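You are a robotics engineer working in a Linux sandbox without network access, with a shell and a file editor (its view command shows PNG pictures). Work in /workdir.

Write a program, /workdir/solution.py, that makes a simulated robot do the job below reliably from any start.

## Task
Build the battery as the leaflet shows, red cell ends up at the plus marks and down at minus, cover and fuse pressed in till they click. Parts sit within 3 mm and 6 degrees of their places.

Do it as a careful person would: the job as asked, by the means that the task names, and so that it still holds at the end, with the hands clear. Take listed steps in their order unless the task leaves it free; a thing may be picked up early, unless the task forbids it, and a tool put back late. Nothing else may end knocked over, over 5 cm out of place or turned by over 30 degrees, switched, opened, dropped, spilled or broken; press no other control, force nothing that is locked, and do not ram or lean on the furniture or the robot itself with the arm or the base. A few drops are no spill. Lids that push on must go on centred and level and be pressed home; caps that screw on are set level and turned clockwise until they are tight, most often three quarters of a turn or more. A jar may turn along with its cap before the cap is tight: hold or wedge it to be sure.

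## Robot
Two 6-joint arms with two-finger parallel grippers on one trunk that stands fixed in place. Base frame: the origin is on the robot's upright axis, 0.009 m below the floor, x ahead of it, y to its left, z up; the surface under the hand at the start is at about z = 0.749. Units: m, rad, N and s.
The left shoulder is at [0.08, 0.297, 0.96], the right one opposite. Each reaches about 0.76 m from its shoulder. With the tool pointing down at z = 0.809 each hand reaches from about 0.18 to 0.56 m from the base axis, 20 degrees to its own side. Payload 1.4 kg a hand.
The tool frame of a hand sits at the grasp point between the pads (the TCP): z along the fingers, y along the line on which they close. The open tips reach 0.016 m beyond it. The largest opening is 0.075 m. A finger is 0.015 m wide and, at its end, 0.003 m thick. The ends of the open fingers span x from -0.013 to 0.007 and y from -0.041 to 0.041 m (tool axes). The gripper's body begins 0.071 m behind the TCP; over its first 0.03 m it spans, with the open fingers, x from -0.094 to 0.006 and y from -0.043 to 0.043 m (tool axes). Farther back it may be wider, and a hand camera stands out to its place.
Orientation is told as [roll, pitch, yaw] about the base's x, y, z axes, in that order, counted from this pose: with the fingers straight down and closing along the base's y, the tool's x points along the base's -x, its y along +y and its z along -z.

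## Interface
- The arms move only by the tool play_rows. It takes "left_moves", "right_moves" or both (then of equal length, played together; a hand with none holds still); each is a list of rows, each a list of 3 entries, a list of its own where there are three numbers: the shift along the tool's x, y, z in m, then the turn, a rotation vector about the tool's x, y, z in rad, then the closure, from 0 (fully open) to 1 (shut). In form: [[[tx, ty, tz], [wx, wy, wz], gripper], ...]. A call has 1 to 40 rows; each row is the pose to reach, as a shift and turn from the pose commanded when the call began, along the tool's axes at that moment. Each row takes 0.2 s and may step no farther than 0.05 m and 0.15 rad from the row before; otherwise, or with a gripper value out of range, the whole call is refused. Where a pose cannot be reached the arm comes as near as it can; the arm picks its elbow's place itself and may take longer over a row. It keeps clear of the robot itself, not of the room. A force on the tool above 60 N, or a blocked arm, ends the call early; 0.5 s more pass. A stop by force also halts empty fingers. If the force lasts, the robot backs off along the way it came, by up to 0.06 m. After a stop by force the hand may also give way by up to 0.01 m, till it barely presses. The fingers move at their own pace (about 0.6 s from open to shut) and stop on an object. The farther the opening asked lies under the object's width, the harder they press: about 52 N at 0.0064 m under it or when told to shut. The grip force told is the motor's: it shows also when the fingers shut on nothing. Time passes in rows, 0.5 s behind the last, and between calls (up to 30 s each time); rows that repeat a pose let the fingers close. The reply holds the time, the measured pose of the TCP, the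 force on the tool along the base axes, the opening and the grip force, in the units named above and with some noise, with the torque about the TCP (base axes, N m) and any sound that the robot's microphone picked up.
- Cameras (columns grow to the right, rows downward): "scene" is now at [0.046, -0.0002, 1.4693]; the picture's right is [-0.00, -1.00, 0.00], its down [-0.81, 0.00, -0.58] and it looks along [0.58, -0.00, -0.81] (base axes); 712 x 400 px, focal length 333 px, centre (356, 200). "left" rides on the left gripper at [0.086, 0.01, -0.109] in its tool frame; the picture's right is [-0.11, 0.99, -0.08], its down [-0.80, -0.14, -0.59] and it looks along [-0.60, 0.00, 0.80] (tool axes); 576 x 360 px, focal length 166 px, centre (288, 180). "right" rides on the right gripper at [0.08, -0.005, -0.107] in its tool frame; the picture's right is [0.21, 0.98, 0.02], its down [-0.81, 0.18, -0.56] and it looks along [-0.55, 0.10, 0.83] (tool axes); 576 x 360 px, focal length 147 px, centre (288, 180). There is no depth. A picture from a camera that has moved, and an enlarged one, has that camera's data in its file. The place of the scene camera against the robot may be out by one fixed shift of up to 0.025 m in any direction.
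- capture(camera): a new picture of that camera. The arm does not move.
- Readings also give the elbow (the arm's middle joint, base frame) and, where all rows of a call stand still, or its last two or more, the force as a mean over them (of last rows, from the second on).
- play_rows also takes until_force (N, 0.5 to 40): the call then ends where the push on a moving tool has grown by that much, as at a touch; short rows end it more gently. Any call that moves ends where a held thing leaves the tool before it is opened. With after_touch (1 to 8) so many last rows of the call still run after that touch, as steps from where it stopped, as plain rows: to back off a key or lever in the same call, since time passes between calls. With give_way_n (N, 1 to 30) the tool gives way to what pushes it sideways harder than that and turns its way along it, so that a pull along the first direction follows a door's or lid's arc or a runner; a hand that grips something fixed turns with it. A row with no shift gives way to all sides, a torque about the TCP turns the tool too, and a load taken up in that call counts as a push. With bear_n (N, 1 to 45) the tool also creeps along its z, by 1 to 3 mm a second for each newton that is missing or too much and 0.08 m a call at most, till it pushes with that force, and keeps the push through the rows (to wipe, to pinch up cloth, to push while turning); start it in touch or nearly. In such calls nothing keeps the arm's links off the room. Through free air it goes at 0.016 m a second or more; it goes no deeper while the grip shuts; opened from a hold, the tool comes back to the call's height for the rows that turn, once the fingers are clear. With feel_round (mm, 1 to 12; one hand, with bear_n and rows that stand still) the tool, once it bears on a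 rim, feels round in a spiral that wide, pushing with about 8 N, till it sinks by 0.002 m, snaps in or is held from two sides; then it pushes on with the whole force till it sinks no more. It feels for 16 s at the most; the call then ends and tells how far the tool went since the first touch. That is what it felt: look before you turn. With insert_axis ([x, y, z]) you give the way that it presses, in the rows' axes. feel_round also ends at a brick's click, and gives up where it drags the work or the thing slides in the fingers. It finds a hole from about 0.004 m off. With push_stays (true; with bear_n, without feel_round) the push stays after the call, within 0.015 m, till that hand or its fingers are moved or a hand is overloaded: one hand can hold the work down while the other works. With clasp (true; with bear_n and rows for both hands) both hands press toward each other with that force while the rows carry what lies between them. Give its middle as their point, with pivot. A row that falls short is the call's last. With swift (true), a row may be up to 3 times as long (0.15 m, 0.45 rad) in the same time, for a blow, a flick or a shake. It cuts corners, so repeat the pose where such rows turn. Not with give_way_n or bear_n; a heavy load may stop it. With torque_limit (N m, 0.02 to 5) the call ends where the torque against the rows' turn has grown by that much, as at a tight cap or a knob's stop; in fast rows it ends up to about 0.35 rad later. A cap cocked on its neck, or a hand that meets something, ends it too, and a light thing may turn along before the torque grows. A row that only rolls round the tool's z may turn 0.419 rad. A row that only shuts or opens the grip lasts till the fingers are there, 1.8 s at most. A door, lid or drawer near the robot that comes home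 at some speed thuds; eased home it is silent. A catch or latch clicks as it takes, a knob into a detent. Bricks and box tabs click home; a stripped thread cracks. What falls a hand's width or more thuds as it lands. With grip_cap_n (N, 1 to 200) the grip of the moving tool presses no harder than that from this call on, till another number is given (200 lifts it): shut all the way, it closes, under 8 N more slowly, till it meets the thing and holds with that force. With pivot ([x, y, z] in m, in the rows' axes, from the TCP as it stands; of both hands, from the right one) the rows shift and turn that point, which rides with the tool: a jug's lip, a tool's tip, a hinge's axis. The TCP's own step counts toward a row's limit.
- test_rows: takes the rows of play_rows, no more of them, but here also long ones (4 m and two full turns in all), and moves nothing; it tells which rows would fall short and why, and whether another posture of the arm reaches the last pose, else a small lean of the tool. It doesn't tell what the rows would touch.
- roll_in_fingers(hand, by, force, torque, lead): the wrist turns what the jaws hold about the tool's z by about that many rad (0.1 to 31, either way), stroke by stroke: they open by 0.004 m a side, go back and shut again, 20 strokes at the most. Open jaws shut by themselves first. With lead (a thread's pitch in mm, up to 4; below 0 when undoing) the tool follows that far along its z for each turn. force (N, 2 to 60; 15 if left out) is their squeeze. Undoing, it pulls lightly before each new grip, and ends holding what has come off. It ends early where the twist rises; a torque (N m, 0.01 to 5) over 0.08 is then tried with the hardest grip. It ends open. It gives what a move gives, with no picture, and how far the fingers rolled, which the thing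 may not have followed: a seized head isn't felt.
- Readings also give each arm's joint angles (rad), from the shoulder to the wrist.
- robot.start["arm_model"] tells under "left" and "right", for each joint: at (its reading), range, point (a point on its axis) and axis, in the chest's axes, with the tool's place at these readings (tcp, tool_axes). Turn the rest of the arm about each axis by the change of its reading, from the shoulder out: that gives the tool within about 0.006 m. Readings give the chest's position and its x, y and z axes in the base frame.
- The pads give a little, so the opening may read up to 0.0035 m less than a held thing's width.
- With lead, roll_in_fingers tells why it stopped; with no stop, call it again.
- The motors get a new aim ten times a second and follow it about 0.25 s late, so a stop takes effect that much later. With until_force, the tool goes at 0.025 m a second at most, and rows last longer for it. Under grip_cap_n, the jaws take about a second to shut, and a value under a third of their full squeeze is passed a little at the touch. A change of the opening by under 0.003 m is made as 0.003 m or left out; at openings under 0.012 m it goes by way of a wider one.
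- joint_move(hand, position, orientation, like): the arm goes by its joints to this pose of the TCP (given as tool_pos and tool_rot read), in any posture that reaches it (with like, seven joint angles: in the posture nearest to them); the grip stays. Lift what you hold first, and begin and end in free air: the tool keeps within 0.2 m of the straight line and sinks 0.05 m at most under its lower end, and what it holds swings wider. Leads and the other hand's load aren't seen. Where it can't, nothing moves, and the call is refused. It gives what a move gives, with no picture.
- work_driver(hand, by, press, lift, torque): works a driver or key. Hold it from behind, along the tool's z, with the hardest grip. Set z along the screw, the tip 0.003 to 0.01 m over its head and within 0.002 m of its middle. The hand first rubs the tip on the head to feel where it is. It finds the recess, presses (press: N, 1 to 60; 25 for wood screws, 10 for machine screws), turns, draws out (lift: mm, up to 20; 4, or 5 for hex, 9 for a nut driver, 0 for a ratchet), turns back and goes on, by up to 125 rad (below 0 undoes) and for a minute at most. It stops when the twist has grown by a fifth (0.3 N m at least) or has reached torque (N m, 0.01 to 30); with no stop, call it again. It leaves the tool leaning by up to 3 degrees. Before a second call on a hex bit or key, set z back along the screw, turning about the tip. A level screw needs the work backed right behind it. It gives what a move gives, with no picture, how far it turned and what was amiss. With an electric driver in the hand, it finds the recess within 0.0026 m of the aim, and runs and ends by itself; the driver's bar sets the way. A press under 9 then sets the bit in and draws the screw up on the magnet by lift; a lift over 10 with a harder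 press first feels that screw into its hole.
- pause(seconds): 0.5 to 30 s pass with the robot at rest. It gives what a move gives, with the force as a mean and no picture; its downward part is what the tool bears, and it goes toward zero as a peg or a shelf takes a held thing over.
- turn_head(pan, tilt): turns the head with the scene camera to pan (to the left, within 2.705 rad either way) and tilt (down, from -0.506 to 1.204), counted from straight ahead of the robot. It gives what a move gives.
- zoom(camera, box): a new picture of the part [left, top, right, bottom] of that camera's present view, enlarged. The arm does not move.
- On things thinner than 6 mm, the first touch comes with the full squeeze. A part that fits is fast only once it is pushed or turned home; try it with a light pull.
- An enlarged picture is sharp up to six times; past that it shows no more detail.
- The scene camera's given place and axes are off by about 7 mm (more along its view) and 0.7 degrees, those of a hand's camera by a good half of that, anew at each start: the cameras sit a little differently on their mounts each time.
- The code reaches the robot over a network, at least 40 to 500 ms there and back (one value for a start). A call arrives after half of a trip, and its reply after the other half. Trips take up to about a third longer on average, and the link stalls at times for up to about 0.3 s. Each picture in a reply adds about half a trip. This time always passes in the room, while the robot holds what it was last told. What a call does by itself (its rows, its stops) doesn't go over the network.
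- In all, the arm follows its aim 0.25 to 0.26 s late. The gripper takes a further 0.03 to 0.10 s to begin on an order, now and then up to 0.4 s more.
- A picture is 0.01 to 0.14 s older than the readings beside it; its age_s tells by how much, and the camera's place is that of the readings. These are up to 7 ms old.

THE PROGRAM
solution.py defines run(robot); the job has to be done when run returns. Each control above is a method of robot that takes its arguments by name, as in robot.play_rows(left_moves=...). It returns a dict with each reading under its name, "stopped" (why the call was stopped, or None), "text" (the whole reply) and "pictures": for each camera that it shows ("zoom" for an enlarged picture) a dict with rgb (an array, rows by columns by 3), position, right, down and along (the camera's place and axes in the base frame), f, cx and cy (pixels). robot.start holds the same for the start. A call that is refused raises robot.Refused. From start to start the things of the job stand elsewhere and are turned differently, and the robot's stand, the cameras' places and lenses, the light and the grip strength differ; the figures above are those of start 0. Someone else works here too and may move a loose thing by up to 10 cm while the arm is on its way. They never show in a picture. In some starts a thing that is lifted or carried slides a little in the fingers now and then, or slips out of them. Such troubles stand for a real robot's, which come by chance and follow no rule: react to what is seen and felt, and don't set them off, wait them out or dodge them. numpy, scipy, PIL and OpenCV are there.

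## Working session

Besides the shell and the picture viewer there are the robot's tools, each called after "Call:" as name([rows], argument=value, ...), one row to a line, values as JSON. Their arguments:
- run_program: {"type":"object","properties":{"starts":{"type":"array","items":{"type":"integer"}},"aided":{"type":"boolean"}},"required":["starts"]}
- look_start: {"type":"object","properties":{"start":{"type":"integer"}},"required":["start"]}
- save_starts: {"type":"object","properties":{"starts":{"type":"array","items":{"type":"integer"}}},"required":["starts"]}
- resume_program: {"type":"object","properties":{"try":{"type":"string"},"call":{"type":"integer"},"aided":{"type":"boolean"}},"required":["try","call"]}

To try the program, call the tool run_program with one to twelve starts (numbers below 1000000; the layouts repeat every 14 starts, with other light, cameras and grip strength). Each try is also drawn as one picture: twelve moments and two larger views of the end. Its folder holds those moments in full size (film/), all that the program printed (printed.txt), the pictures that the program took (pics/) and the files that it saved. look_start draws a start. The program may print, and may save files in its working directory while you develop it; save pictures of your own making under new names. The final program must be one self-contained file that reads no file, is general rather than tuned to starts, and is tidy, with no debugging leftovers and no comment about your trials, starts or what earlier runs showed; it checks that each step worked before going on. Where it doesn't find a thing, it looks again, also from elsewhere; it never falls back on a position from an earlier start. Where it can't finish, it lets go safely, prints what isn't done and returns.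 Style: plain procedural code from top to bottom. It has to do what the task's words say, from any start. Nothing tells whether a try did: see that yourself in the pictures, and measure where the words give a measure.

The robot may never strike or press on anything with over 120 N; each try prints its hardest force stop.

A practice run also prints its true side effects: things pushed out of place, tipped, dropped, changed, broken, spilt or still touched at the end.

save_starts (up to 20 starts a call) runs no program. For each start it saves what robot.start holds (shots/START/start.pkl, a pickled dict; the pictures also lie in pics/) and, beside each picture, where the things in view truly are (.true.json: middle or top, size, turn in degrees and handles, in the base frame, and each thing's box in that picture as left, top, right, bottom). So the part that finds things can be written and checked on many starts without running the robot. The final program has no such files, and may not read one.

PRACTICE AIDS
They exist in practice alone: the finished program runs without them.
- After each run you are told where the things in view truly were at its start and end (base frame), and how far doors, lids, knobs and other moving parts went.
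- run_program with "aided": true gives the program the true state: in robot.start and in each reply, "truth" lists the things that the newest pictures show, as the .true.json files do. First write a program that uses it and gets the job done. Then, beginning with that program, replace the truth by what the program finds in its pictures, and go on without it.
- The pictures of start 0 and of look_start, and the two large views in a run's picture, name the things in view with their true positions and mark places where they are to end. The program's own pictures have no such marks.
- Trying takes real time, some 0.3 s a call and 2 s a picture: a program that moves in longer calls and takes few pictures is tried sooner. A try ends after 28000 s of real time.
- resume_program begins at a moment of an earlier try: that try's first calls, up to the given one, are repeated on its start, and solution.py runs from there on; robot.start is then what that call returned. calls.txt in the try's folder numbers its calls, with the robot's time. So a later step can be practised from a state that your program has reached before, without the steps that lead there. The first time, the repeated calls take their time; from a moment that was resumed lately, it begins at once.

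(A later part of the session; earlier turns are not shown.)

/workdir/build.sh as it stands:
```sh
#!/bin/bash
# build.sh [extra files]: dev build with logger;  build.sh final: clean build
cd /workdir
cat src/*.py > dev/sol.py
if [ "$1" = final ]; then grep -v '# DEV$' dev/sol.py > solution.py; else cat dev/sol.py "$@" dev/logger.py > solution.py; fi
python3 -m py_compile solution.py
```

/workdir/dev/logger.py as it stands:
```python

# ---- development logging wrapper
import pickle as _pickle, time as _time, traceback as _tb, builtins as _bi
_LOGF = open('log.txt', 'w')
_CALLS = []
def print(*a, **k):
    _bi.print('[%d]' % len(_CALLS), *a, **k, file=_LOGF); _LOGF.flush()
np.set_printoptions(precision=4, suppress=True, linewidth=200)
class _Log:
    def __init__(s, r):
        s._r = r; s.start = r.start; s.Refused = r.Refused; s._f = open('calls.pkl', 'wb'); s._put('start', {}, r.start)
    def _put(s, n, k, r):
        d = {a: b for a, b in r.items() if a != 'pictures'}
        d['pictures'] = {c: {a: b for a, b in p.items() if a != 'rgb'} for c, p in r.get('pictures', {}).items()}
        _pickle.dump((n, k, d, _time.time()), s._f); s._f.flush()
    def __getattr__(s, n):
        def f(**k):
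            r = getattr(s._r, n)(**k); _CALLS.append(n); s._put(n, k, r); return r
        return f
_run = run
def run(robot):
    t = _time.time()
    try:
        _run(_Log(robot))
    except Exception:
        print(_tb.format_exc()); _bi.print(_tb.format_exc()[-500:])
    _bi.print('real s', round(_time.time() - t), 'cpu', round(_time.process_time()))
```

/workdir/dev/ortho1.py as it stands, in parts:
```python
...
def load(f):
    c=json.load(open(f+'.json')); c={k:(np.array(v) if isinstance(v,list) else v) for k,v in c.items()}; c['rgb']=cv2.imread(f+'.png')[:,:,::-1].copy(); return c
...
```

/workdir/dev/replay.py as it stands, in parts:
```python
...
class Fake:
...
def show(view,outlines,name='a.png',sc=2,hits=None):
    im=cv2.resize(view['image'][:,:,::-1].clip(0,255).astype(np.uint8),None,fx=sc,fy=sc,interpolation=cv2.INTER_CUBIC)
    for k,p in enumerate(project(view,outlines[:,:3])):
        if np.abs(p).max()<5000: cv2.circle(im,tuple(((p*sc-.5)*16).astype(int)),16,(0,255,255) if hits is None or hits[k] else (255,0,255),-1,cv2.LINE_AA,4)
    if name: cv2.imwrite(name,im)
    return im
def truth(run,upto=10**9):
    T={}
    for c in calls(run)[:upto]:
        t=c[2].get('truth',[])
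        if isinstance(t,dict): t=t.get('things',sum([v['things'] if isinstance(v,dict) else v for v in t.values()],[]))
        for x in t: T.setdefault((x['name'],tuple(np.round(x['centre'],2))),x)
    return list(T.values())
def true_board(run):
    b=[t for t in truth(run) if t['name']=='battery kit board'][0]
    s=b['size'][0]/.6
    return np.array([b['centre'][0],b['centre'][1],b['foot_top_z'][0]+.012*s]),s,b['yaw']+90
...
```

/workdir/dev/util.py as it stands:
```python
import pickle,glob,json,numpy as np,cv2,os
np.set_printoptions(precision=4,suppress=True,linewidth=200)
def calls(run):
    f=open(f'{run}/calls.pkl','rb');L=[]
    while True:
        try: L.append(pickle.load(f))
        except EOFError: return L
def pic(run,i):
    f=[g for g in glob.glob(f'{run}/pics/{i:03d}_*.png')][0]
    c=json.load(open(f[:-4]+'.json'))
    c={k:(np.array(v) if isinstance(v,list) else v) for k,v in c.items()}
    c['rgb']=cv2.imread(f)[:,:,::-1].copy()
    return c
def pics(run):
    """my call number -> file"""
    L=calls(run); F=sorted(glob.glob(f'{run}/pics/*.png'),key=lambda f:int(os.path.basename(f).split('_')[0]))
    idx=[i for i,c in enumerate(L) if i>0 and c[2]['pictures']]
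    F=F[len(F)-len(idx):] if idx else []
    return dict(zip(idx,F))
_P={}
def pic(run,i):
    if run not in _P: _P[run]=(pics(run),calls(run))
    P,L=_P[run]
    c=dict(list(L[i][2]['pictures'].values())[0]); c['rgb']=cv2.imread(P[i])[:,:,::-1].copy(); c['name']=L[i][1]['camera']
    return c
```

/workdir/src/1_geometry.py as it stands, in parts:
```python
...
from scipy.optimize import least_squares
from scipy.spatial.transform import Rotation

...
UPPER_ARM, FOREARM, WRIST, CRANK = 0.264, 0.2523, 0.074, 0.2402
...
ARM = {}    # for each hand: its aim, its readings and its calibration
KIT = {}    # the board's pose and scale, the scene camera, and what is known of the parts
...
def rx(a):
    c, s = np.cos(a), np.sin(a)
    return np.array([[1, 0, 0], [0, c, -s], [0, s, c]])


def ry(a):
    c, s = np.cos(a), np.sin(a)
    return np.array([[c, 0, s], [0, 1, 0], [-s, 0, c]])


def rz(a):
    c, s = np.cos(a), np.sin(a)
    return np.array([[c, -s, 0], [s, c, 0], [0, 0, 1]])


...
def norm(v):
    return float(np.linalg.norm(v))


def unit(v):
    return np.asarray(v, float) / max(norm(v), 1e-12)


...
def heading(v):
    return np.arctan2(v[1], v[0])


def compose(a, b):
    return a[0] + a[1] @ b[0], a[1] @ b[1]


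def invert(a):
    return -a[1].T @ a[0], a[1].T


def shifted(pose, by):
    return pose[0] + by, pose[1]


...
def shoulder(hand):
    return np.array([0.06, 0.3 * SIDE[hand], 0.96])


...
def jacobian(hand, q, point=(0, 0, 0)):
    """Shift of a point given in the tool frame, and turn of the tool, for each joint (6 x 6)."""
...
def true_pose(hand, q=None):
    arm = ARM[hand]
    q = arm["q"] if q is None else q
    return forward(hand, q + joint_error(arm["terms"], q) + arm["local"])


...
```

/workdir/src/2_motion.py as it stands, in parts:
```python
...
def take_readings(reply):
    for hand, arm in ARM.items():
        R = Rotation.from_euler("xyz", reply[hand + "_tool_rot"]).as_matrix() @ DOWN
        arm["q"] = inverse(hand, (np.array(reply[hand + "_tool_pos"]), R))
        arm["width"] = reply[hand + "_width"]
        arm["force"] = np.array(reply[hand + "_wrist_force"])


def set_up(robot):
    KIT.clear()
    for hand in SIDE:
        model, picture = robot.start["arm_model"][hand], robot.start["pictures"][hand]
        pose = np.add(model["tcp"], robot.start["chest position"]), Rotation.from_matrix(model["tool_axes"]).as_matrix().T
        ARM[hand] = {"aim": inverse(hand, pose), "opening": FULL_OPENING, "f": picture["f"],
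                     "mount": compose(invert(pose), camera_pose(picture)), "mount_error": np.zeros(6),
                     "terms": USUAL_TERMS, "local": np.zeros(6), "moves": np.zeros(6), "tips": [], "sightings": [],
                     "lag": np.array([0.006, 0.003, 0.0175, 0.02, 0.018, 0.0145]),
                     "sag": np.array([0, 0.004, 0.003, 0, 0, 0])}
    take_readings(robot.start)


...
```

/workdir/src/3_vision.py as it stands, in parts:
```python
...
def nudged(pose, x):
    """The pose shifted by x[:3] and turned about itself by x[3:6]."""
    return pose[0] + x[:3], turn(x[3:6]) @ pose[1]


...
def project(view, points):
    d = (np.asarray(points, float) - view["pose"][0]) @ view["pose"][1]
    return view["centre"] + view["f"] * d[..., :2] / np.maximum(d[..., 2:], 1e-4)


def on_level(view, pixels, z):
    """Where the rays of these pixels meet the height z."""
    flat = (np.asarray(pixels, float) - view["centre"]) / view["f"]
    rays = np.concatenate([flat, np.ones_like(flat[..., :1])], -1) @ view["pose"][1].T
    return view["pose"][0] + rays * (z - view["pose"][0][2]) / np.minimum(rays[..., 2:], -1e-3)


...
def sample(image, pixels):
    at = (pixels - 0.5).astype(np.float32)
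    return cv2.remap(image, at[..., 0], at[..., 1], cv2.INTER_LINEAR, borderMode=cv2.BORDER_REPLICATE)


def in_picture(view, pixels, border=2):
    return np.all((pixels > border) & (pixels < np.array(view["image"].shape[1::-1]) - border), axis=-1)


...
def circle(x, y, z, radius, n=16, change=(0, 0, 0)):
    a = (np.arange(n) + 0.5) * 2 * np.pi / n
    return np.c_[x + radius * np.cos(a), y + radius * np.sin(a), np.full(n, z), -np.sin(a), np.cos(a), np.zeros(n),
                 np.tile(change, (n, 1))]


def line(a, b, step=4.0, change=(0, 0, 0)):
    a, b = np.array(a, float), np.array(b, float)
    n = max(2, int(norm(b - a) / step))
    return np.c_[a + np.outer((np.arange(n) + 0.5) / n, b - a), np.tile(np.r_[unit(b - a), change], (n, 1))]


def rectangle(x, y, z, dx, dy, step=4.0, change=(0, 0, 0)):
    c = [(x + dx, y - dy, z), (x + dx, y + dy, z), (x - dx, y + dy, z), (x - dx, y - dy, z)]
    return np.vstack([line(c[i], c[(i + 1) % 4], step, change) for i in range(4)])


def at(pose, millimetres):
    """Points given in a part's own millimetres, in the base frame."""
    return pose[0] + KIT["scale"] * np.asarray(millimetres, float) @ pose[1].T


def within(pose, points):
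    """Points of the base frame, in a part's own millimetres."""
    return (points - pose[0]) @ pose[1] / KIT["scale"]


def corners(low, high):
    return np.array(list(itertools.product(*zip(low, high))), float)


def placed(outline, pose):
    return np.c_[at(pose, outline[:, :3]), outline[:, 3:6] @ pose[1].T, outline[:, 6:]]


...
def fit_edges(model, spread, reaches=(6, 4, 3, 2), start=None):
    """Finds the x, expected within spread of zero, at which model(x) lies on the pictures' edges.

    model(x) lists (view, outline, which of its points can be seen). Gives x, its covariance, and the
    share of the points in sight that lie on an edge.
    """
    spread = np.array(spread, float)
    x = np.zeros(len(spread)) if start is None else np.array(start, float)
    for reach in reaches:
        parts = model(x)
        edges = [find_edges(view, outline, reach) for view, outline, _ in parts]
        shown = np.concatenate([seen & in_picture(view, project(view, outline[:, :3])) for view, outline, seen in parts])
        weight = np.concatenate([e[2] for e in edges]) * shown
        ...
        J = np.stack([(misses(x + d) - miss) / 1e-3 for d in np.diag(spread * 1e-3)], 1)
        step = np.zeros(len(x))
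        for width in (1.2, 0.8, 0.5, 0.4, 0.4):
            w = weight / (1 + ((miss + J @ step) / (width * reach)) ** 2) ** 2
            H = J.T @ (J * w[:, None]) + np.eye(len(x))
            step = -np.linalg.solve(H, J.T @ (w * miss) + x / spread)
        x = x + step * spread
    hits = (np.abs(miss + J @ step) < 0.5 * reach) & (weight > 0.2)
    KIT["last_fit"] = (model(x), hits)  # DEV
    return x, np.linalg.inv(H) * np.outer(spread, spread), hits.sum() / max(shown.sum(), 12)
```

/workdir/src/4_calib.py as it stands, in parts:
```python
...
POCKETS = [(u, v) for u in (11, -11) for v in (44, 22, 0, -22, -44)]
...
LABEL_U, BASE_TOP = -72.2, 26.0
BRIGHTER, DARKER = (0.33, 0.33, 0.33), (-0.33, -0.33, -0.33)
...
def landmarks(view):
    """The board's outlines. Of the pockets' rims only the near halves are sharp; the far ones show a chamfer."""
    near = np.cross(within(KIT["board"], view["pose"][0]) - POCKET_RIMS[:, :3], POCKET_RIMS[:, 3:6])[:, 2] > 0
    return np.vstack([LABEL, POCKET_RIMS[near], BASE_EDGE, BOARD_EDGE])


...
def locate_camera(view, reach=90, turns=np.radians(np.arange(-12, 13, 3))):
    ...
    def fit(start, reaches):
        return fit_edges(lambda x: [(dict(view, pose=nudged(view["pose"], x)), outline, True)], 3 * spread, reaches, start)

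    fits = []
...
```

View /workdir/a.png

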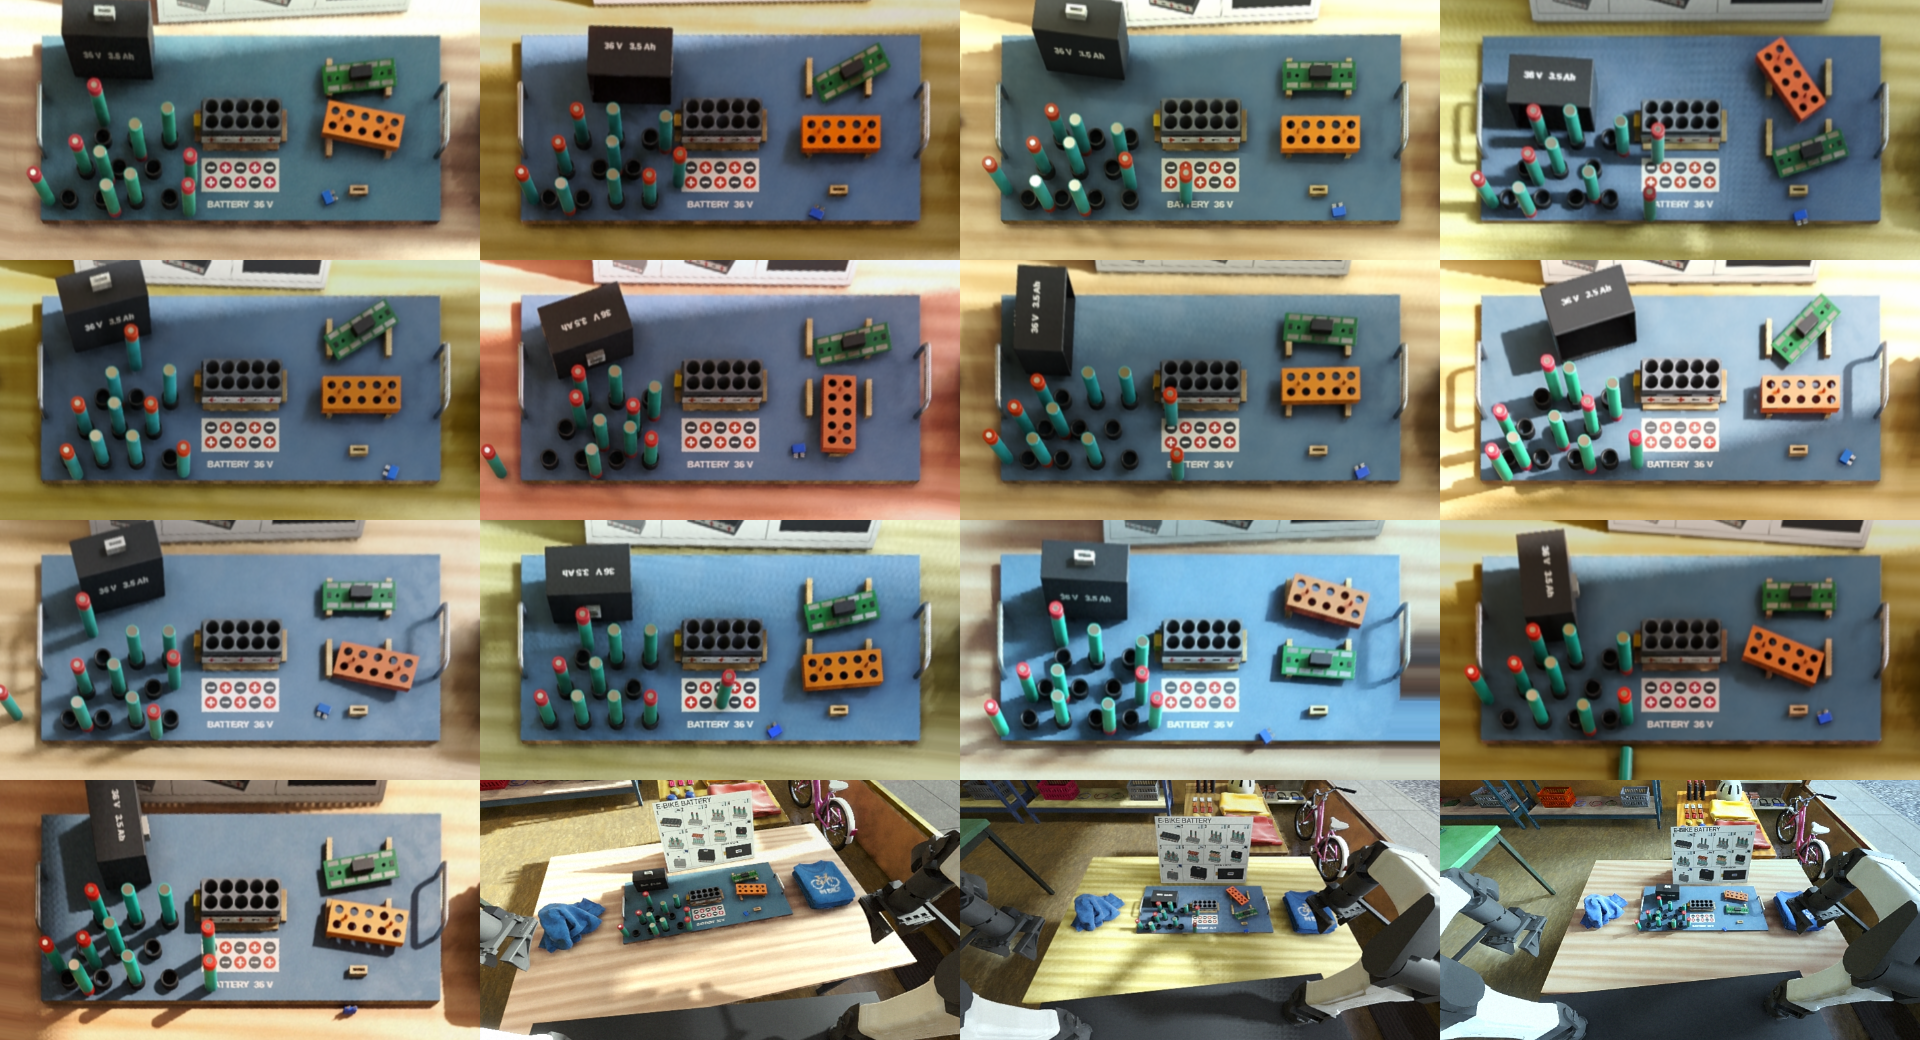

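```bash
cd /workdir && sed -i 's/^from scipy.spatial.transform import Rotation/from scipy.spatial import ConvexHull\nfrom scipy.spatial.transform import Rotation/' src/1_geometry.py && cat > src/5_shapes.py <<'EOF'
# ---------------------------------------------------------------- shapes

# A part's z points up as it is built in, and its y runs along the battery.

def prism(x, y, radius, low, high):
    return np.vstack([circle(x, y, z, radius, 12)[:, :3] for z in (low, high)])


def block(x, y, dx, dy, low, high):
    return corners((x - dx, y - dy, low), (x + dx, y + dy, high))


BOARD_THICKNESS, HANDLE_V, HANDLE_TOP = 12.0, 289.0, 36.0
COVER_TOP, SOCKET_TOP = 70.0, 77.5
FIXTURES = ([block(0, 0, 23.5, 56.5, 0, BASE_TOP), block(0, 0, 26.5, 59.5, 0, 17.5), block(0, 0, 33, 66, 0, 6),
             block(0, 64, 8, 5, 0, 14), block(-100, -180, 6, 13, 0, 8), block(0, 0, 140, 300, -BOARD_THICKNESS, 0)]
            + [block(0, v, 58, 5, HANDLE_TOP - 8, HANDLE_TOP) for v in (-HANDLE_V, HANDLE_V)]
            + [block(u, v, 25, 4, 0, 8) for u in (-20, 70) for v in (-146, -234)]
            + [prism(u, v + 50 * k, 14, 0, 14) for u, v, n in ((-110, 105, 4), (-65, 130, 3), (-20, 105, 3)) for k in range(n)])
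SOLIDS = {"cell": [prism(0, 0, 9, -32.2, 32.2)],
          "spacer": [block(0, 0, 23.5, 56.5, 0, 10.5), prism(0, 33, 2, 10.5, 17.5), prism(0, -33, 2, 10.5, 17.5)],
          "contact board": [block(0, 0, 21, 54, 0, 1.6), block(0, 0, 8, 16, 1.6, 10.6)],
          "cover": [block(0, 0, 26.3, 59.3, 0, COVER_TOP), block(0, 0, 6.3, 13.2, COVER_TOP, SOCKET_TOP)],
          "fuse": [block(0, 0, 2.4, 9.4, 7, 18.9), block(0, 4.7, 0.5, 2.8, 0, 7), block(0, -4.7, 0.5, 2.8, 0, 7)]}
TEAL, ORANGE, GREEN, BLUE = np.array([[-0.7, 0.7, 0], [0.8, -0.4, -0.4], [-0.5, 1, -0.5], [-0.4, -0.4, 0.8]])
ANY = np.zeros(3)


def outward(outline, eye, middle):
    """Turns the outline's directions so that, seen from the eye, the middle is on its inside."""
    sign = np.sign((np.cross(outline[:, 3:6], eye - outline[:, :3]) * (outline[:, :3] - middle)).sum(1))
    return np.c_[outline[:, :3], outline[:, 3:6] * sign[:, None], outline[:, 6:]]


def block_outline(solid, eye, step, change, creases=False):
    ends, lines = (solid.min(0), solid.max(0)), []
    facing = eye < ends[0], eye > ends[1]
    for axis, i, j in itertools.product(range(3), (0, 1), (0, 1)):
        a, b = (axis + 1) % 3, (axis + 2) % 3
        points = np.array(ends)
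        points[:, a], points[:, b] = ends[i][a], ends[j][b]
        if facing[i][a] != facing[j][b] or (creases and facing[i][a]):
            lines.append(line(*points, step, ANY if facing[i][a] == facing[j][b] else change))
    return outward(np.vstack(lines), eye, solid.mean(0))


def cell_outline(eye, red):
    """The outline of a cell whose red end is at its top (red = 1) or at its bottom (red = -1)."""
    near_end, edge = np.sign(eye[2]), np.arccos(9 / max(norm(eye[:2]), 10))
    lines = []
    for side in (-1, 1):
        x, y, _ = rz(heading(eye) + side * edge) @ [9, 0, 0]
        lines += [line((x, y, -31 * red), (x, y, 24 * red), 3, -TEAL), line((x, y, 25 * red), (x, y, 31.5 * red), 3, TEAL)]
        rim = circle(0, 0, 32.25 * side, 8.75, 24, TEAL * side * red)
        toward = rim[:, :2] @ eye[:2] > 0
        lines.append(rim[~toward if side == near_end and abs(eye[2]) > 32.5 else toward])
    band = circle(0, 0, 24.5 * red, 9, 24, -TEAL)
    disc = circle(0, 0, 32.5 * near_end, 4.0 if near_end == red else 7.2, 16, -TEAL * near_end * red)
    return np.vstack([outward(np.vstack(lines), eye, np.zeros(3)), outward(disc, eye, (0, 0, 32.5 * near_end)),
                      outward(band[band[:, :2] @ unit(eye[:2]) > 2], eye, (0, 0, -1000 * red))])


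def part_outline(part, eye):
    """The edges that the part shows to an eye at this place in its own frame."""
    kind, solids = part["kind"], SOLIDS[part["kind"]]
    if kind == "cell":
        return cell_outline(eye, part["red"])
    if kind == "spacer":
        return np.vstack([block_outline(solids[0], eye, 4, -ORANGE)]
                         + [circle(u, v, 10.5, 6.0, 10, (1, 0, -0.5)) for u, v in POCKETS])
    if kind == "contact board":
        return np.vstack([block_outline(solids[0], eye, 3, -GREEN), block_outline(solids[1], eye, 3, (0, 1, 0))]
                         + [rectangle(u, v, 1.7, 3.8, 8.2, 5, GREEN) for u in (-14.6, 14.6) for v in range(-40, 41, 20)])
    if kind == "cover":
        return np.vstack([block_outline(solids[0], eye, 4, ANY, True), block_outline(solids[1], eye, 2, ANY),
                          rectangle(0, 0, SOCKET_TOP, 2.15, 8.65, 2, BRIGHTER)])
    return np.vstack([block_outline(solids[0], eye, 1.5, -BLUE)] + [block_outline(s, eye, 1.5, ANY) for s in solids[1:]])


def solids_of(parts):
    return [at(part["pose"], solid) for part in parts for solid in SOLIDS[part["kind"]]]


def fixtures():
    return [at(KIT["board"], solid) for solid in FIXTURES]


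def others(part):
    return [other for other in KIT["loose"] + KIT["built"] if other is not part]


def finger(side, opening, sections):
    return np.array([(x, side * (opening / 2 + y), z) for z, low, high, thick in sections for x in (low, high) for y in (0, thick)])


def gripper_solids(hand, opening):
    """The fingers, the body and the camera, in the tool's frame."""
    sections = [(0.016, -0.003, 0.005, 0.003), (-0.006, -0.013, 0.007, 0.005), (-0.071, -0.094, 0.007, 0.02)]
    camera = ARM[hand]["mount"][0]
    return ([finger(side, opening, sections[k:k + 2]) for k in (0, 1) for side in (-1, 1)]
            + [corners((-0.094, -0.045, -0.18), (0.006, 0.045, -0.071)), corners(camera - 0.015, camera + 0.015),
               np.vstack([corners(camera - 0.012, camera), corners((0, -0.012, -0.16), (0.006, 0.012, -0.14))])])


def arm_solids(hand, camera):
    """What of this arm can stand in the way of that camera."""
    q, (p, R) = ARM[hand]["q"], true_pose(hand)
    solids = [p + solid @ R.T for solid in gripper_solids(hand, ARM[hand]["width"])]
    if camera == hand:
        return solids[:5]
    joint = shoulder(hand)
    for length, angle in ((UPPER_ARM, q[1]), (FOREARM, q[1] + q[2] - CRANK), (WRIST, q[1:4].sum())):
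        axes = rz(q[0]) @ ry(angle)
        solids.append(joint + corners((-0.045, -0.045, -0.04), (0.045, 0.045, length + 0.04)) @ axes.T)
        joint = joint + length * axes[:, 2]
    return solids


def hidden(eye, points, solids, behind=False):
    """Which points have one of the convex solids between them and the eye, or also behind them."""
    rays = eye - points
    rays /= np.linalg.norm(rays, axis=1, keepdims=True)
    out = np.zeros(len(points), bool)
    for solid in solids:
        if np.linalg.norm(np.cross(solid.mean(0) - points, rays), axis=1).min() > norm(np.ptp(solid, axis=0)) * 0.7:
            continue
        planes = ConvexHull(solid).equations
        rate = rays @ planes[:, :3].T + 1e-12
        t = -(points @ planes[:, :3].T + planes[:, 3] + 2e-4) / rate
        enter, leave = np.where(rate < 0, t, -1).max(1), np.where(rate > 0, t, 9).min(1)
        out |= (leave > enter) & (behind | (leave > 0)) & (enter < np.linalg.norm(eye - points, axis=1))
    return out


def floor_height(points):
    """The height of the board, or beside it of the table, under these points."""
    u, v, _ = np.moveaxis(within(KIT["board"], np.asarray(points)), -1, 0)
    return KIT["board"][0][2] - KIT["scale"] * BOARD_THICKNESS * ((np.abs(u) > 140) | (np.abs(v) > 300))


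EOF
cat > src/6_find.py <<'EOF'
# ---------------------------------------------------------------- finding and measuring the parts

FLAT, ON_SIDE, ON_END, UPSIDE_DOWN = np.eye(3), ry(np.pi / 2), rx(np.pi / 2), ry(np.pi)
FACES = {"spacer": [FLAT], "contact board": [FLAT], "cover": [FLAT, ON_SIDE, ON_END],
         "fuse": [ON_SIDE, UPSIDE_DOWN, FLAT, ON_END]}
SEARCH = {"spacer": (12, 2.0, 300), "contact board": (14, 2.0, 500), "cover": (18, 3.0, 1200), "fuse": (4, 1.2, 250)}
LYING = (0.003, 0.003, 0.0003, 0.01, 0.01, 0.08)    # how far a part may be from where it is thought to be
PROPPED = (0.004, 0.004, 0.003, 0.06, 0.06, 0.08)


def fit_part(views, part, spread, reaches=(6, 4, 3, 2), slack=0.0):
    """Fits the part's pose to the pictures. With slack, each camera is also set right by the board's landmarks.

    Gives the pose, the cameras' corrections, and the numbers of the part's outline points met and missed.
    """
    pieces = []
    for k, view in enumerate(views):
        eye = view["pose"][0]
        screens = fixtures() + solids_of(others(part) + [part]) + [s for hand in ARM for s in arm_solids(hand, view["camera"])]
        outline = part_outline(part, within(part["pose"], eye))
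        points = at(part["pose"], outline[:, :3])
        pieces.append((k, True, outline, ~hidden(eye, points, screens)))
        if slack:
            outline = placed(landmarks(view), KIT["board"])
            pieces.append((k, False, outline, ~hidden(eye, outline[:, :3], screens)))
    sway = [np.diag([0.0005] * 3 + [0.001] * 3) if view["camera"] == "scene" else
            jacobian(view["camera"], view["q"], ARM[view["camera"]]["mount"][0]) * [0.003, 0.003, 0.004, 0.006, 0.006, 0.006]
            for view in views]

    def model(x):
        moved = [dict(view, pose=nudged(view["pose"], S @ y)) for view, S, y in zip(views, sway, x[6:].reshape(-1, 6))] or views
        return [(moved[k], placed(outline, nudged(part["pose"], x)) if own else outline, seen) for k, own, outline, seen in pieces]

    x, _, shown, hits = fit_edges(model, np.r_[spread, np.full(6 * len(views) * (slack > 0), slack)], reaches)
    own = np.concatenate([np.full(len(outline), own) for _, own, outline, _ in pieces])
    return (nudged(part["pose"], x), [S @ y for S, y in zip(sway, x[6:].reshape(-1, 6))],
            (hits & own).sum(), (shown & own & ~hits).sum())


def likeness(view, kind):
    """How much each pixel has the colour of this kind of part."""
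    r, g, b = np.moveaxis(view["image"] + 12, -1, 0)
    if kind == "cell":
        return np.minimum((g - r) / (g + r), 0.5) * (b - r > 0.4 * (g - r)) * (b - r < 1.45 * (g - r))
    if kind == "cover":
        return -np.log(np.clip(view["image"].max(-1), 40, 150))
    return {"spacer": (r - g) / (r + g), "contact board": (g - np.maximum(r, b)) / (g + b), "fuse": (b - g) / (b + g + 60)}[kind]


def covered(view, solids, margin):
    """The pixels that these solids take up."""
    mask = np.zeros(view["image"].shape[:2], np.uint8)
    for solid in solids:
        cv2.fillConvexPoly(mask, cv2.convexHull(np.clip(project(view, solid), -9999, 9999).astype(np.int32)), 1)
    return cv2.dilate(mask, np.ones((2 * margin + 1,) * 2, np.uint8)) > 0


def likely_places(views, kind, size, step, height):
    """A grid at this height (mm) over board and table: its points, how each stands out in the kind's colour, and in which view."""
    u, v = np.meshgrid(np.arange(-260, 200, step), np.arange(-370, 380, step))
    points = at(KIT["board"], np.stack([u, v, 0 * u], -1))
    points[..., 2] = floor_height(points) + height * KIT["scale"]
    values = []
    for view in views:
        blur = size * KIT["scale"] * view["f"] / norm(view["pose"][0] - KIT["board"][0])
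        image = likeness(view, kind)
        image[covered(view, fixtures()[:2] + solids_of(others(None)), 3)] = np.median(image)
        image = cv2.GaussianBlur(image, (0, 0), blur)
        image -= cv2.morphologyEx(image, cv2.MORPH_OPEN, np.ones((2 * int(4 * blur) + 1,) * 2, np.uint8))
        pixels = project(view, points)
        values.append(sample(image, pixels) * in_picture(view, pixels, 3 * blur))
    return points.reshape(-1, 3), np.max(values, 0).ravel(), np.argmax(values, 0).ravel()


def try_poses(view, part, places, face, step):
    """The part's best poses with its middle at one of the places, on this face and turned any way: (score, pose)."""
    middle = SOLIDS[part["kind"]][0].mean(0)
    eye, found = view["pose"][0], []
    turns = [0] if part["kind"] == "cell" and face is FLAT else np.radians(np.arange(0, 180 if abs(face[2, 2]) > 0.5 else 360, 5))
    for R in [rz(angle) @ face for angle in turns]:
        pose = at((places.mean(0), R), -middle), R
        outline = placed(part_outline(part, within(pose, eye)), pose)
        outline = outline[~hidden(eye, outline[:, :3], solids_of([dict(part, pose=pose)]))][::2]
        across = np.cross(outline[:, 3:6], unit(eye - pose[0]))
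        across *= 0.7 * step * KIT["scale"] / (np.linalg.norm(across, axis=1, keepdims=True) + 1e-9)
        across = project(view, outline[:, :3] + across) - project(view, outline[:, :3])
        pixels = project(view, outline[:, :3] + (places - places.mean(0))[:, None])
        slope = sample(view["image"], pixels + across) - sample(view["image"], pixels - across)
        slope = np.where(outline[:, 6:].any(1), (slope * outline[:, 6:]).sum(-1), np.abs(slope).mean(-1))
        scores = (np.clip(slope / 20, 0, 1) - 0.3).sum(1)
        found.append((scores.max(), shifted(pose, places[scores.argmax()] - places.mean(0))))
    return sorted(found, key=lambda f: -f[0])[:4]


def best_fit(view, guesses):
    """Of the guessed parts the one that fits the picture best, with its pose refined; None if none fits."""
    best, most = None, 0
    for part in guesses:
        pose, _, met, missed = fit_part([view], part, PROPPED if part["kind"] in ("spacer", "contact board") else LYING)
        if met - missed > most and met > max(20, 1.3 * missed):
            best, most = dict(part, pose=pose, fit=(met, missed)), met - missed
    return best


def find_part(views, kind):
    size, step, count = SEARCH[kind]
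    guesses = []
    for face in FACES[kind]:
        heights = [(solid @ face.T)[:, 2] for solid in SOLIDS[kind]]
        height = heights[0].mean() - np.concatenate(heights).min() + (6 if len(FACES[kind]) == 1 else 0)
        points, values, seen_in = likely_places(views, kind, size, step, height)
        if not guesses:
            view = views[seen_in[values.argmax()]]
        places = points[np.argsort(-values)[:count]]
        guesses += [{"kind": kind, "pose": pose} for _, pose in try_poses(view, {"kind": kind}, places, face, step)]
    return best_fit(view, guesses)


def find_cell(views):
    """One more cell than those that are known, or None."""
    points, values, seen_in = likely_places(views, "cell", 4, 2.0, 30)
    for _ in range(6):
        k = values.argmax()
        view, guesses = views[seen_in[k]], []
        for face, height, span in ((FLAT, 32.5, 24), (ON_SIDE, 9, 28)):
            u, v = np.meshgrid(*[np.arange(-span, span, 1.5 if face is FLAT else 2.5)] * 2)
            places = on_level(view, project(view, points[k]), points[k, 2] + (height - 30) * KIT["scale"])
            places = places + np.c_[u.ravel(), v.ravel(), 0 * u.ravel()] * KIT["scale"]
            places[:, 2] = floor_height(places) + height * KIT["scale"]
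            for part in [{"kind": "cell", "red": red} for red in ((1, -1) if face is FLAT else (1,))]:
                guesses += [dict(part, pose=pose) for _, pose in try_poses(view, part, places, face, 2.0)[:2]]
            cell = best_fit(view, guesses)
            if cell and cell["fit"][0] > 3 * cell["fit"][1]:
                break
        if cell:
            return cell
        values[np.linalg.norm(points - points[k], axis=1) < 0.02] = 0
    return None


def count(kind):
    return sum(part["kind"] == kind for part in others(None))


def take_stock(views):
    """Brings the list of loose parts up to date: the known ones are checked, the missing ones sought."""
    for part in list(KIT["loose"]):
        view = min(views, key=lambda v: norm(project(v, part["pose"][0]) - np.array(v["image"].shape[1::-1]) / 2))
        still = best_fit(view, [part])
        KIT["loose"] = [other for other in KIT["loose"] if other is not part] + [still] * (still is not None)
    for kind in ("spacer", "contact board", "cell", "cover", "fuse"):
        while count(kind) < (len(POCKETS) if kind == "cell" else 1):
            part = find_cell(views) if kind == "cell" else find_part(views, kind)
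            if part is None:
                break
            KIT["loose"].append(part)


EOF
python3 - <<'EOF'
s=open('src/3_vision.py').read()
s=s.replace("np.outer(spread, spread), hits.sum() / max(shown.sum(), 12)","np.outer(spread, spread), shown, hits").replace("""Gives x, its covariance, and the
    share of the points in sight that lie on an edge.""","""Gives x, its covariance, which
    points are in sight and which lie on an edge.""").replace('KIT["last_fit"] = (model(x), hits)','KIT["last_fit"] = (model(x), shown, hits)')
open('src/3_vision.py','w').write(s)
s=open('src/4_calib.py').read()
s=s.replace('''        return fit_edges(lambda x: [(dict(view, pose=nudged(view["pose"], x)), outline, True)], 3 * spread, reaches, start)
''','''        x, cover, shown, hits = fit_edges(lambda x: [(dict(view, pose=nudged(view["pose"], x)), outline, True)],
                                          3 * spread, reaches, start)
        return x, cover, hits.sum() / max(shown.sum(), 200)
''')
open('src/4_calib.py','w').write(s)
s=open('src/2_motion.py').read()
s=s.replace("    KIT.clear()\n",'    KIT.clear()\n    KIT.update(scale=0.001, f=robot.start["pictures"]["scene"]["f"], loose=[], built=[])\n')
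open('src/2_motion.py','w').write(s)
EOF
cat >> dev/replay.py <<'EOF'
def draw_parts(v,parts,sc=1):
    O=[]
    for p in parts:
        o=placed(part_outline(p,within(p['pose'],v['pose'][0])),p['pose']);O.append(o[~hidden(v['pose'][0],o[:,:3],solids_of(parts))])
    return show(v,np.vstack(O),None,sc)
EOF
cat > dev/t_find.py <<'EOF'
from replay import *
import time
S=pickle.load(open('dev/scenes.pkl','rb'));ims=[]
N={'cell':'battery cell','spacer':'cell spacer','contact board':'contact board','cover':'battery cover','fuse':'blade fuse'}
for run,(K,V) in S.items():
    if sys.argv[1:] and run.split('start')[1] not in sys.argv[1:]: continue
    set_up(Fake(run));KIT.update(K,loose=[],built=[]);take_readings(calls(run)[4][2])
    t=time.time();take_stock(V[2:]);t=time.time()-t
    out=[]
    if '010' in run:
        p,s,yaw=true_board(run);T=truth(run)
    for part in KIT['loose']:
        pts=np.vstack(SOLIDS[part['kind']]);c=within(KIT['board'],at(part['pose'],(pts.min(0)+pts.max(0))/2))
        e=min([norm(((np.array(x['centre'])-p)@rz(np.radians(yaw))/s*1000-c)[:2]) for x in T if x['name']==N[part['kind']]]) if '010' in run else 0
        out.append(f"{part['kind'][:3] if part['kind']!='cell' else '+-'[part['red']<0]}{'' if part['pose'][1][2,2]>.9 else 'L'}{e:.0f}({100*part['fit'][0]//sum(part['fit'])})")
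    print(run[-7:],f'{t:.0f}s',len(out),*out)
    ims.append(draw_parts(V[1],KIT['loose'],1))
if len(ims)<=4: cv2.imwrite('a.png',np.vstack(ims))
EOF
./build.sh dev/survey2.py; python3 dev/t_find.py
```

```text
_start0 4s 14 spa0(100) con20(59) -1(67) +0(76) -0(80) +0(92) +1(90) -0(81) -1(81) -1(86) +1(88) +0(91) cov2(75) fusL527(58)
_start1 4s 14 spa1(100) con21(62) +1(90) -2(95) +2(84) -2(83) -1(66) +1(87) +1(90) -1(83) -1(81) +1(92) covL1(68) fusL1(87)
_start2 4s 14 spa1(100) con19(60) -1(74) -1(75) +1(92) -2(91) -2(85) +2(91) +2(91) +1(85) +3(95) -2(90) cov3(79) fusL600(57)
_start3 5s 13 spa2(100) con19(59) -0(95) +1(86) +1(72) -0(70) -1(83) +1(90) -1(84) -0(72) +1(72) +0(90) fusL2(79)
_start5 4s 11 spa1(100) +0(93) -0(85) +1(90) -1(63) +1(90) -1(85) -1(76) -1(95) +1(87) +1(91)
_start7 4s 13 spa20(69) -1(83) -1(82) -2(81) +0(92) -1(83) +1(88) -2(85) +0(87) +2(94) -1(93) covL1(81) fusL1(78)
_start8 4s 11 -1(85) -2(96) +2(93) -2(83) +2(89) -2(81) -2(96) +2(75) +1(93) +1(80) covL0(72)
_start9 4s 14 spa21(73) con19(65) -3(90) -4(83) -3(93) -2(84) +2(88) +3(74) +3(78) +2(86) -2(88) +2(90) covL1(78) fusL2(90)
start10 4s 13 spa1(100) -1(90) +0(91) -1(86) +1(90) +1(90) -1(85) -0(84) +1(94) -1(90) +0(79) cov1(85) fusL519(59)
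start11 4s 13 spa1(100) con2(98) -1(81) -0(85) +1(92) -0(98) +1(90) +1(90) -1(100) +0(87) -0(100) +1(92) fusL1(81)
start12 5s 12 con21(62) +1(86) -1(83) -0(68) +1(90) +1(88) -1(78) -1(79) +0(76) +1(88) -1(82) cov2(85)
start13 5s 12 spa1(99) -1(78) -1(83) +0(90) -1(77) +0(93) +1(85) -1(70) -1(78) +1(90) +L1(96) fusL3(68)
_start4 4s 11 -0(91) -0(88) +0(89) +0(92) -0(93) +0(87) -0(93) -0(77) +0(79) +0(90) fusL0(86)
```

```bash
cd /workdir && python3 - <<'EOF'
s=open('src/6_find.py').read()
a=s.index('def find_part(');b=s.index('def count(')
s=s[:a]+'''def resting_height(kind, R):
    """How high (mm) the middle of the part's main body is when it lies turned so."""
    heights = [(solid @ R.T)[:, 2] for solid in SOLIDS[kind]]
    return heights[0].mean() - np.concatenate(heights).min()


def best_view(views, point):
    return min(views, key=lambda view: np.abs(project(view, point) / view["image"].shape[1::-1] - 0.5).max())


def find_part(views, kind):
    """One more part of this kind than those that are known, or None."""
    size, step, span = SEARCH[kind]
    level = resting_height(kind, FACES[kind][0])
    points, values = likely_places(views, kind, size, level)
    u, v = np.meshgrid(*[np.arange(-span, span, step)] * 2)
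    found = []
    for _ in range(6):
        peak = points[values.argmax()]
        values[np.linalg.norm(points - peak, axis=1) < 1.3 * span * KIT["scale"]] = 0
        view = best_view(views, peak)
        for face in FACES[kind]:
            height = resting_height(kind, face) + (6 if kind in ON_RAILS else 0)
            places = on_level(view, project(view, peak), peak[2] + (height - level) * KIT["scale"])
            places = places + np.c_[u.ravel(), v.ravel(), 0 * u.ravel()] * KIT["scale"]
            places[:, 2] = floor_height(places) + height * KIT["scale"]
            for red in (1, -1) if kind == "cell" and face is FLAT else (1,):
                found += [checked(view, part) for part in try_poses(view, {"kind": kind, "red": red}, places, face, step)]
            best = max(filter(None, found), key=lambda part: part["met"] - 2 * part["missed"], default=None)
            sure = best is not None and best["met"] > 2.5 * best["missed"]
            if sure and kind == "cell":
                break
        if sure:
            break
    return best


'''+s[b:]
a=s.index('def best_fit(');b=s.index('def resting_height(')
s=s[:a]+'''def checked(view, part):
    """The part with its pose refined by the picture, or None if it is not there."""
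    pose, _, met, missed = fit_part([view], part, PROPPED if part["kind"] in ON_RAILS else LYING, (5, 4, 3, 3))
    return dict(part, pose=pose, met=met, missed=missed) if met > max(20, (4 if part["kind"] in ON_RAILS else 1.7) * missed) else None


'''+s[b:]
s=s.replace('''        view = min(views, key=lambda v: norm(project(v, part["pose"][0]) - np.array(v["image"].shape[1::-1]) / 2))
        still = best_fit(view, [part])
''','''        still = checked(best_view(views, part["pose"][0]), part)
''').replace('find_cell(views) if kind == "cell" else find_part(views, kind)','find_part(views, kind)')
s=s.replace('''SEARCH = {"spacer": (12, 2.0, 300), "contact board": (14, 2.0, 500), "cover": (18, 3.0, 1200), "fuse": (4, 1.2, 250)}''','''ON_RAILS = ("spacer", "contact board")
SEARCH = {"cell": (4, 2.0, 26), "spacer": (14, 2.0, 32), "contact board": (20, 2.2, 42), "cover": (18, 3.0, 48),
          "fuse": (4, 1.0, 7)}    # the size of the patch of colour, and the step and span of the search around it''').replace('FACES = {"spacer"','FACES = {"cell": [FLAT, ON_SIDE], "spacer"')
s=s.replace('def likely_places(views, kind, size, step, height):','def likely_places(views, kind, size, height):').replace("its points, how each stands out in the kind's colour, and in which view.","its points, and how each stands out in the kind's colour.").replace('np.arange(-260, 200, step), np.arange(-370, 380, step)','np.arange(-260, 200, 2.0), np.arange(-350, 380, 2.0)').replace(', np.max(values, 0).ravel(), np.argmax(values, 0).ravel()',', np.max(values, 0).ravel()')
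s=s.replace('''    return sorted(found, key=lambda f: -f[0])[:4]''','''    return [dict(part, pose=pose) for _, pose in sorted(found, key=lambda f: -f[0])[:3]]''').replace("The part's best poses with its middle at one of the places, on this face and turned any way: (score, pose).","The part in its likeliest poses with its middle at one of the places, on this face and turned any way.")
open('src/6_find.py','w').write(s)
s=open('dev/t_find.py').read().replace("100*part['fit'][0]//sum(part['fit'])","100*part['met']//(part['met']+part['missed'])").replace("    ims.append(draw","    pickle.dump(KIT['loose'],open(run+'/loose.pkl','wb'));ims.append(draw");open('dev/t_find.py','w').write(s)
EOF
./build.sh dev/survey2.py; python3 dev/t_find.py | sed 's/ [-+][0-9](\([0-9]*\))/ \1/g'
```

```text
_start0 5s 14 spa0(100) con3(100) 81 76 87 95 90 91 93 98 86 92 cov1(90) fusL1(91)
_start1 8s 14 spa1(100) con2(97) 91 100 86 94 75 88 90 96 92 100 covL1(83) fusL0(90)
_start2 6s 14 spa1(100) con2(100) 88 85 92 95 96 92 92 85 95 95 cov3(85) fusL1(100)
_start3 9s 14 spa1(100) con3(97) 96 89 88 81 98 94 95 87 92 93 covL2(73) fusL1(95)
_start5 9s 14 spa1(100) con1(100) 94 95 90 75 91 95 90 100 92 91 cov1(89) fusL1(97)
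_start7 8s 13 spa2(100) 100 95 93 93 95 90 94 89 95 95 covL1(84) fusL1(100)
_start8 8s 14 spa0(100) con2(100) 100 100 94 94 91 100 91 77 93 81 covL0(81) fusL1(91)
_start9 4s 14 spa2(100) con2(98) 95 90 94 94 88 85 83 91 98 93 covL1(86) fusL6(92)
start10 7s 14 spa1(100) con2(95) 100 94 100 90 93 98 94 94 100 80 cov1(90) fusL1(93)
start11 7s 14 spa1(100) con4(100) 91 93 96 100 91 88 100 90 100 94 covL1(93) fusL1(92)
start12 5s 14 spa1(99) con5(99) 90 95 84 92 91 91 93 80 91 93 cov2(86) fusL6(79)
start13 18s 13 spa1(100) 100 94 91 85 94 88 92 86 91 +L1(96) covL2(66) fusL2(91)
_start4 9s 12 100 100 92 96 93 91 84 96 82 92 covL0(82) fusL0(93)
```

```bash
cd /workdir
cat > dev/t_geo3.py <<'EOF'
from replay import *
ims=[]
N={'cell spacer':'spacer','contact board':'contact board','battery cover':'cover','blade fuse':'fuse'}
for s in (9,10):
    V,A,K,T=pickle.load(open(f'runs/011_start{s}/views.pkl','rb'));KIT.update(K);ARM.update(A)
    K0=pickle.load(open('dev/scenes.pkl','rb'))[f'runs/010_start{s}'][0]
    P=pickle.load(open(f'runs/010_start{s}/loose.pkl','rb'))
    for p in P:
        r=compose(invert(K0['board']),p['pose']);p['pose']=compose(K['board'],(r[0]*K['scale']/K0['scale'],r[1]))
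    KIT.update(loose=P,built=[])
    for k in range(4):
        views=[dict(v,image=v['image'].astype(np.float32)) for _,v in V[4*k:4*k+4]]
        part=[p for p in P if p['kind']==N[V[4*k][0]]][0]
        for j,v in enumerate(views):
            if v['camera']!='scene': ARM[v['camera']]['q']=v['q']
            pose,_,met,missed=fit_part([v],part,(.004,)*3+(.03,)*3,(20,14,10,7,5,3,2,2))
            print(part['kind'],met,missed,((pose[0]-part['pose'][0])@v['pose'][1]*1000).round(1),end=' | ')
            if (s,k,j) in ((9,0,2),(9,0,3),(10,0,2),(10,0,3),(9,1,0),(10,2,1),(10,3,0),(10,3,1),(10,1,0)):
                m,shown,hits=KIT['last_fit'];o=m[0][1][shown];h=hits[shown]
                if k==1: e=placed(np.vstack([circle(0,y,z,2,8) for y in (33,-33) for z in (10.5,17.5)]),pose);o=np.vstack([o,e]);h=np.r_[h,np.ones(len(e))]
                ims.append(show(dict(v,image=255*(v['image']/255)**.7),o,None,1,h)[:360,-576-(v['camera']=='scene')*60:][:,:576])
        print()
cv2.imwrite('a.png',np.vstack([np.hstack(ims[i:i+3]) for i in (0,3,6)]))
EOF
python3 dev/t_geo3.py
```

```text
cover 68 38 [ 3.5 -3.9 -0.1] | cover 75 22 [ 3.2 -4.2 -1.5] | cover 97 16 [ 2.  -0.9  4.2] | cover 101 31 [ 0.  -1.1  7.5] | 
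spacer 101 43 [-2.  -4.6  1.5] | spacer 146 23 [-4.3 -4.3 -1.4] | spacer 113 19 [-0.3 -4.2 -0.5] | spacer 26 0 [ 0.  -0.2  0.3] | 
contact board 155 25 [-0.4 -1.4  2. ] | contact board 199 9 [-3.8 -0.7 -1.4] | contact board 142 29 [-1.7 -1.2  0. ] | contact board 86 28 [ 0.4 -0.1  1.8] | 
fuse 8 64 [ 0.1  0.6 -2.9] | fuse 9 68 [ 0.6  1.5 -1.9] | fuse 13 65 [1.7 2.  0.1] | fuse 0 0 [0. 0. 0.] | 
cover 97 40 [-1.3 -4.4  2.7] | cover 84 18 [ 2.5 -4.  -0.4] | cover 110 53 [ 2.1 -4.1  2.6] | cover 118 50 [0.3 1.5 3.9] | 
spacer 88 39 [ 0.3 -2.5 -0.3] | spacer 111 31 [-2.2 -3.5 -1.6] | spacer 102 30 [ 1.3 -1.2  0. ] | spacer 82 0 [ 0.3 -0.1  1.1] | 
contact board 105 39 [ 3.2 -0.6 -0.5] | contact board 39 129 [-1.8 -1.3  5.9] | contact board 137 21 [1.4 2.3 2.4] | contact board 130 2 [ 0.6 -0.3  2.3] | 
fuse 33 40 [-0.7 -1.1  3.7] | fuse 53 20 [-0.3 -2.2 -0.2] | fuse 59 21 [ 0.5  1.6 -5. ] | fuse 0 0 [0. 0. 0.] | 
```

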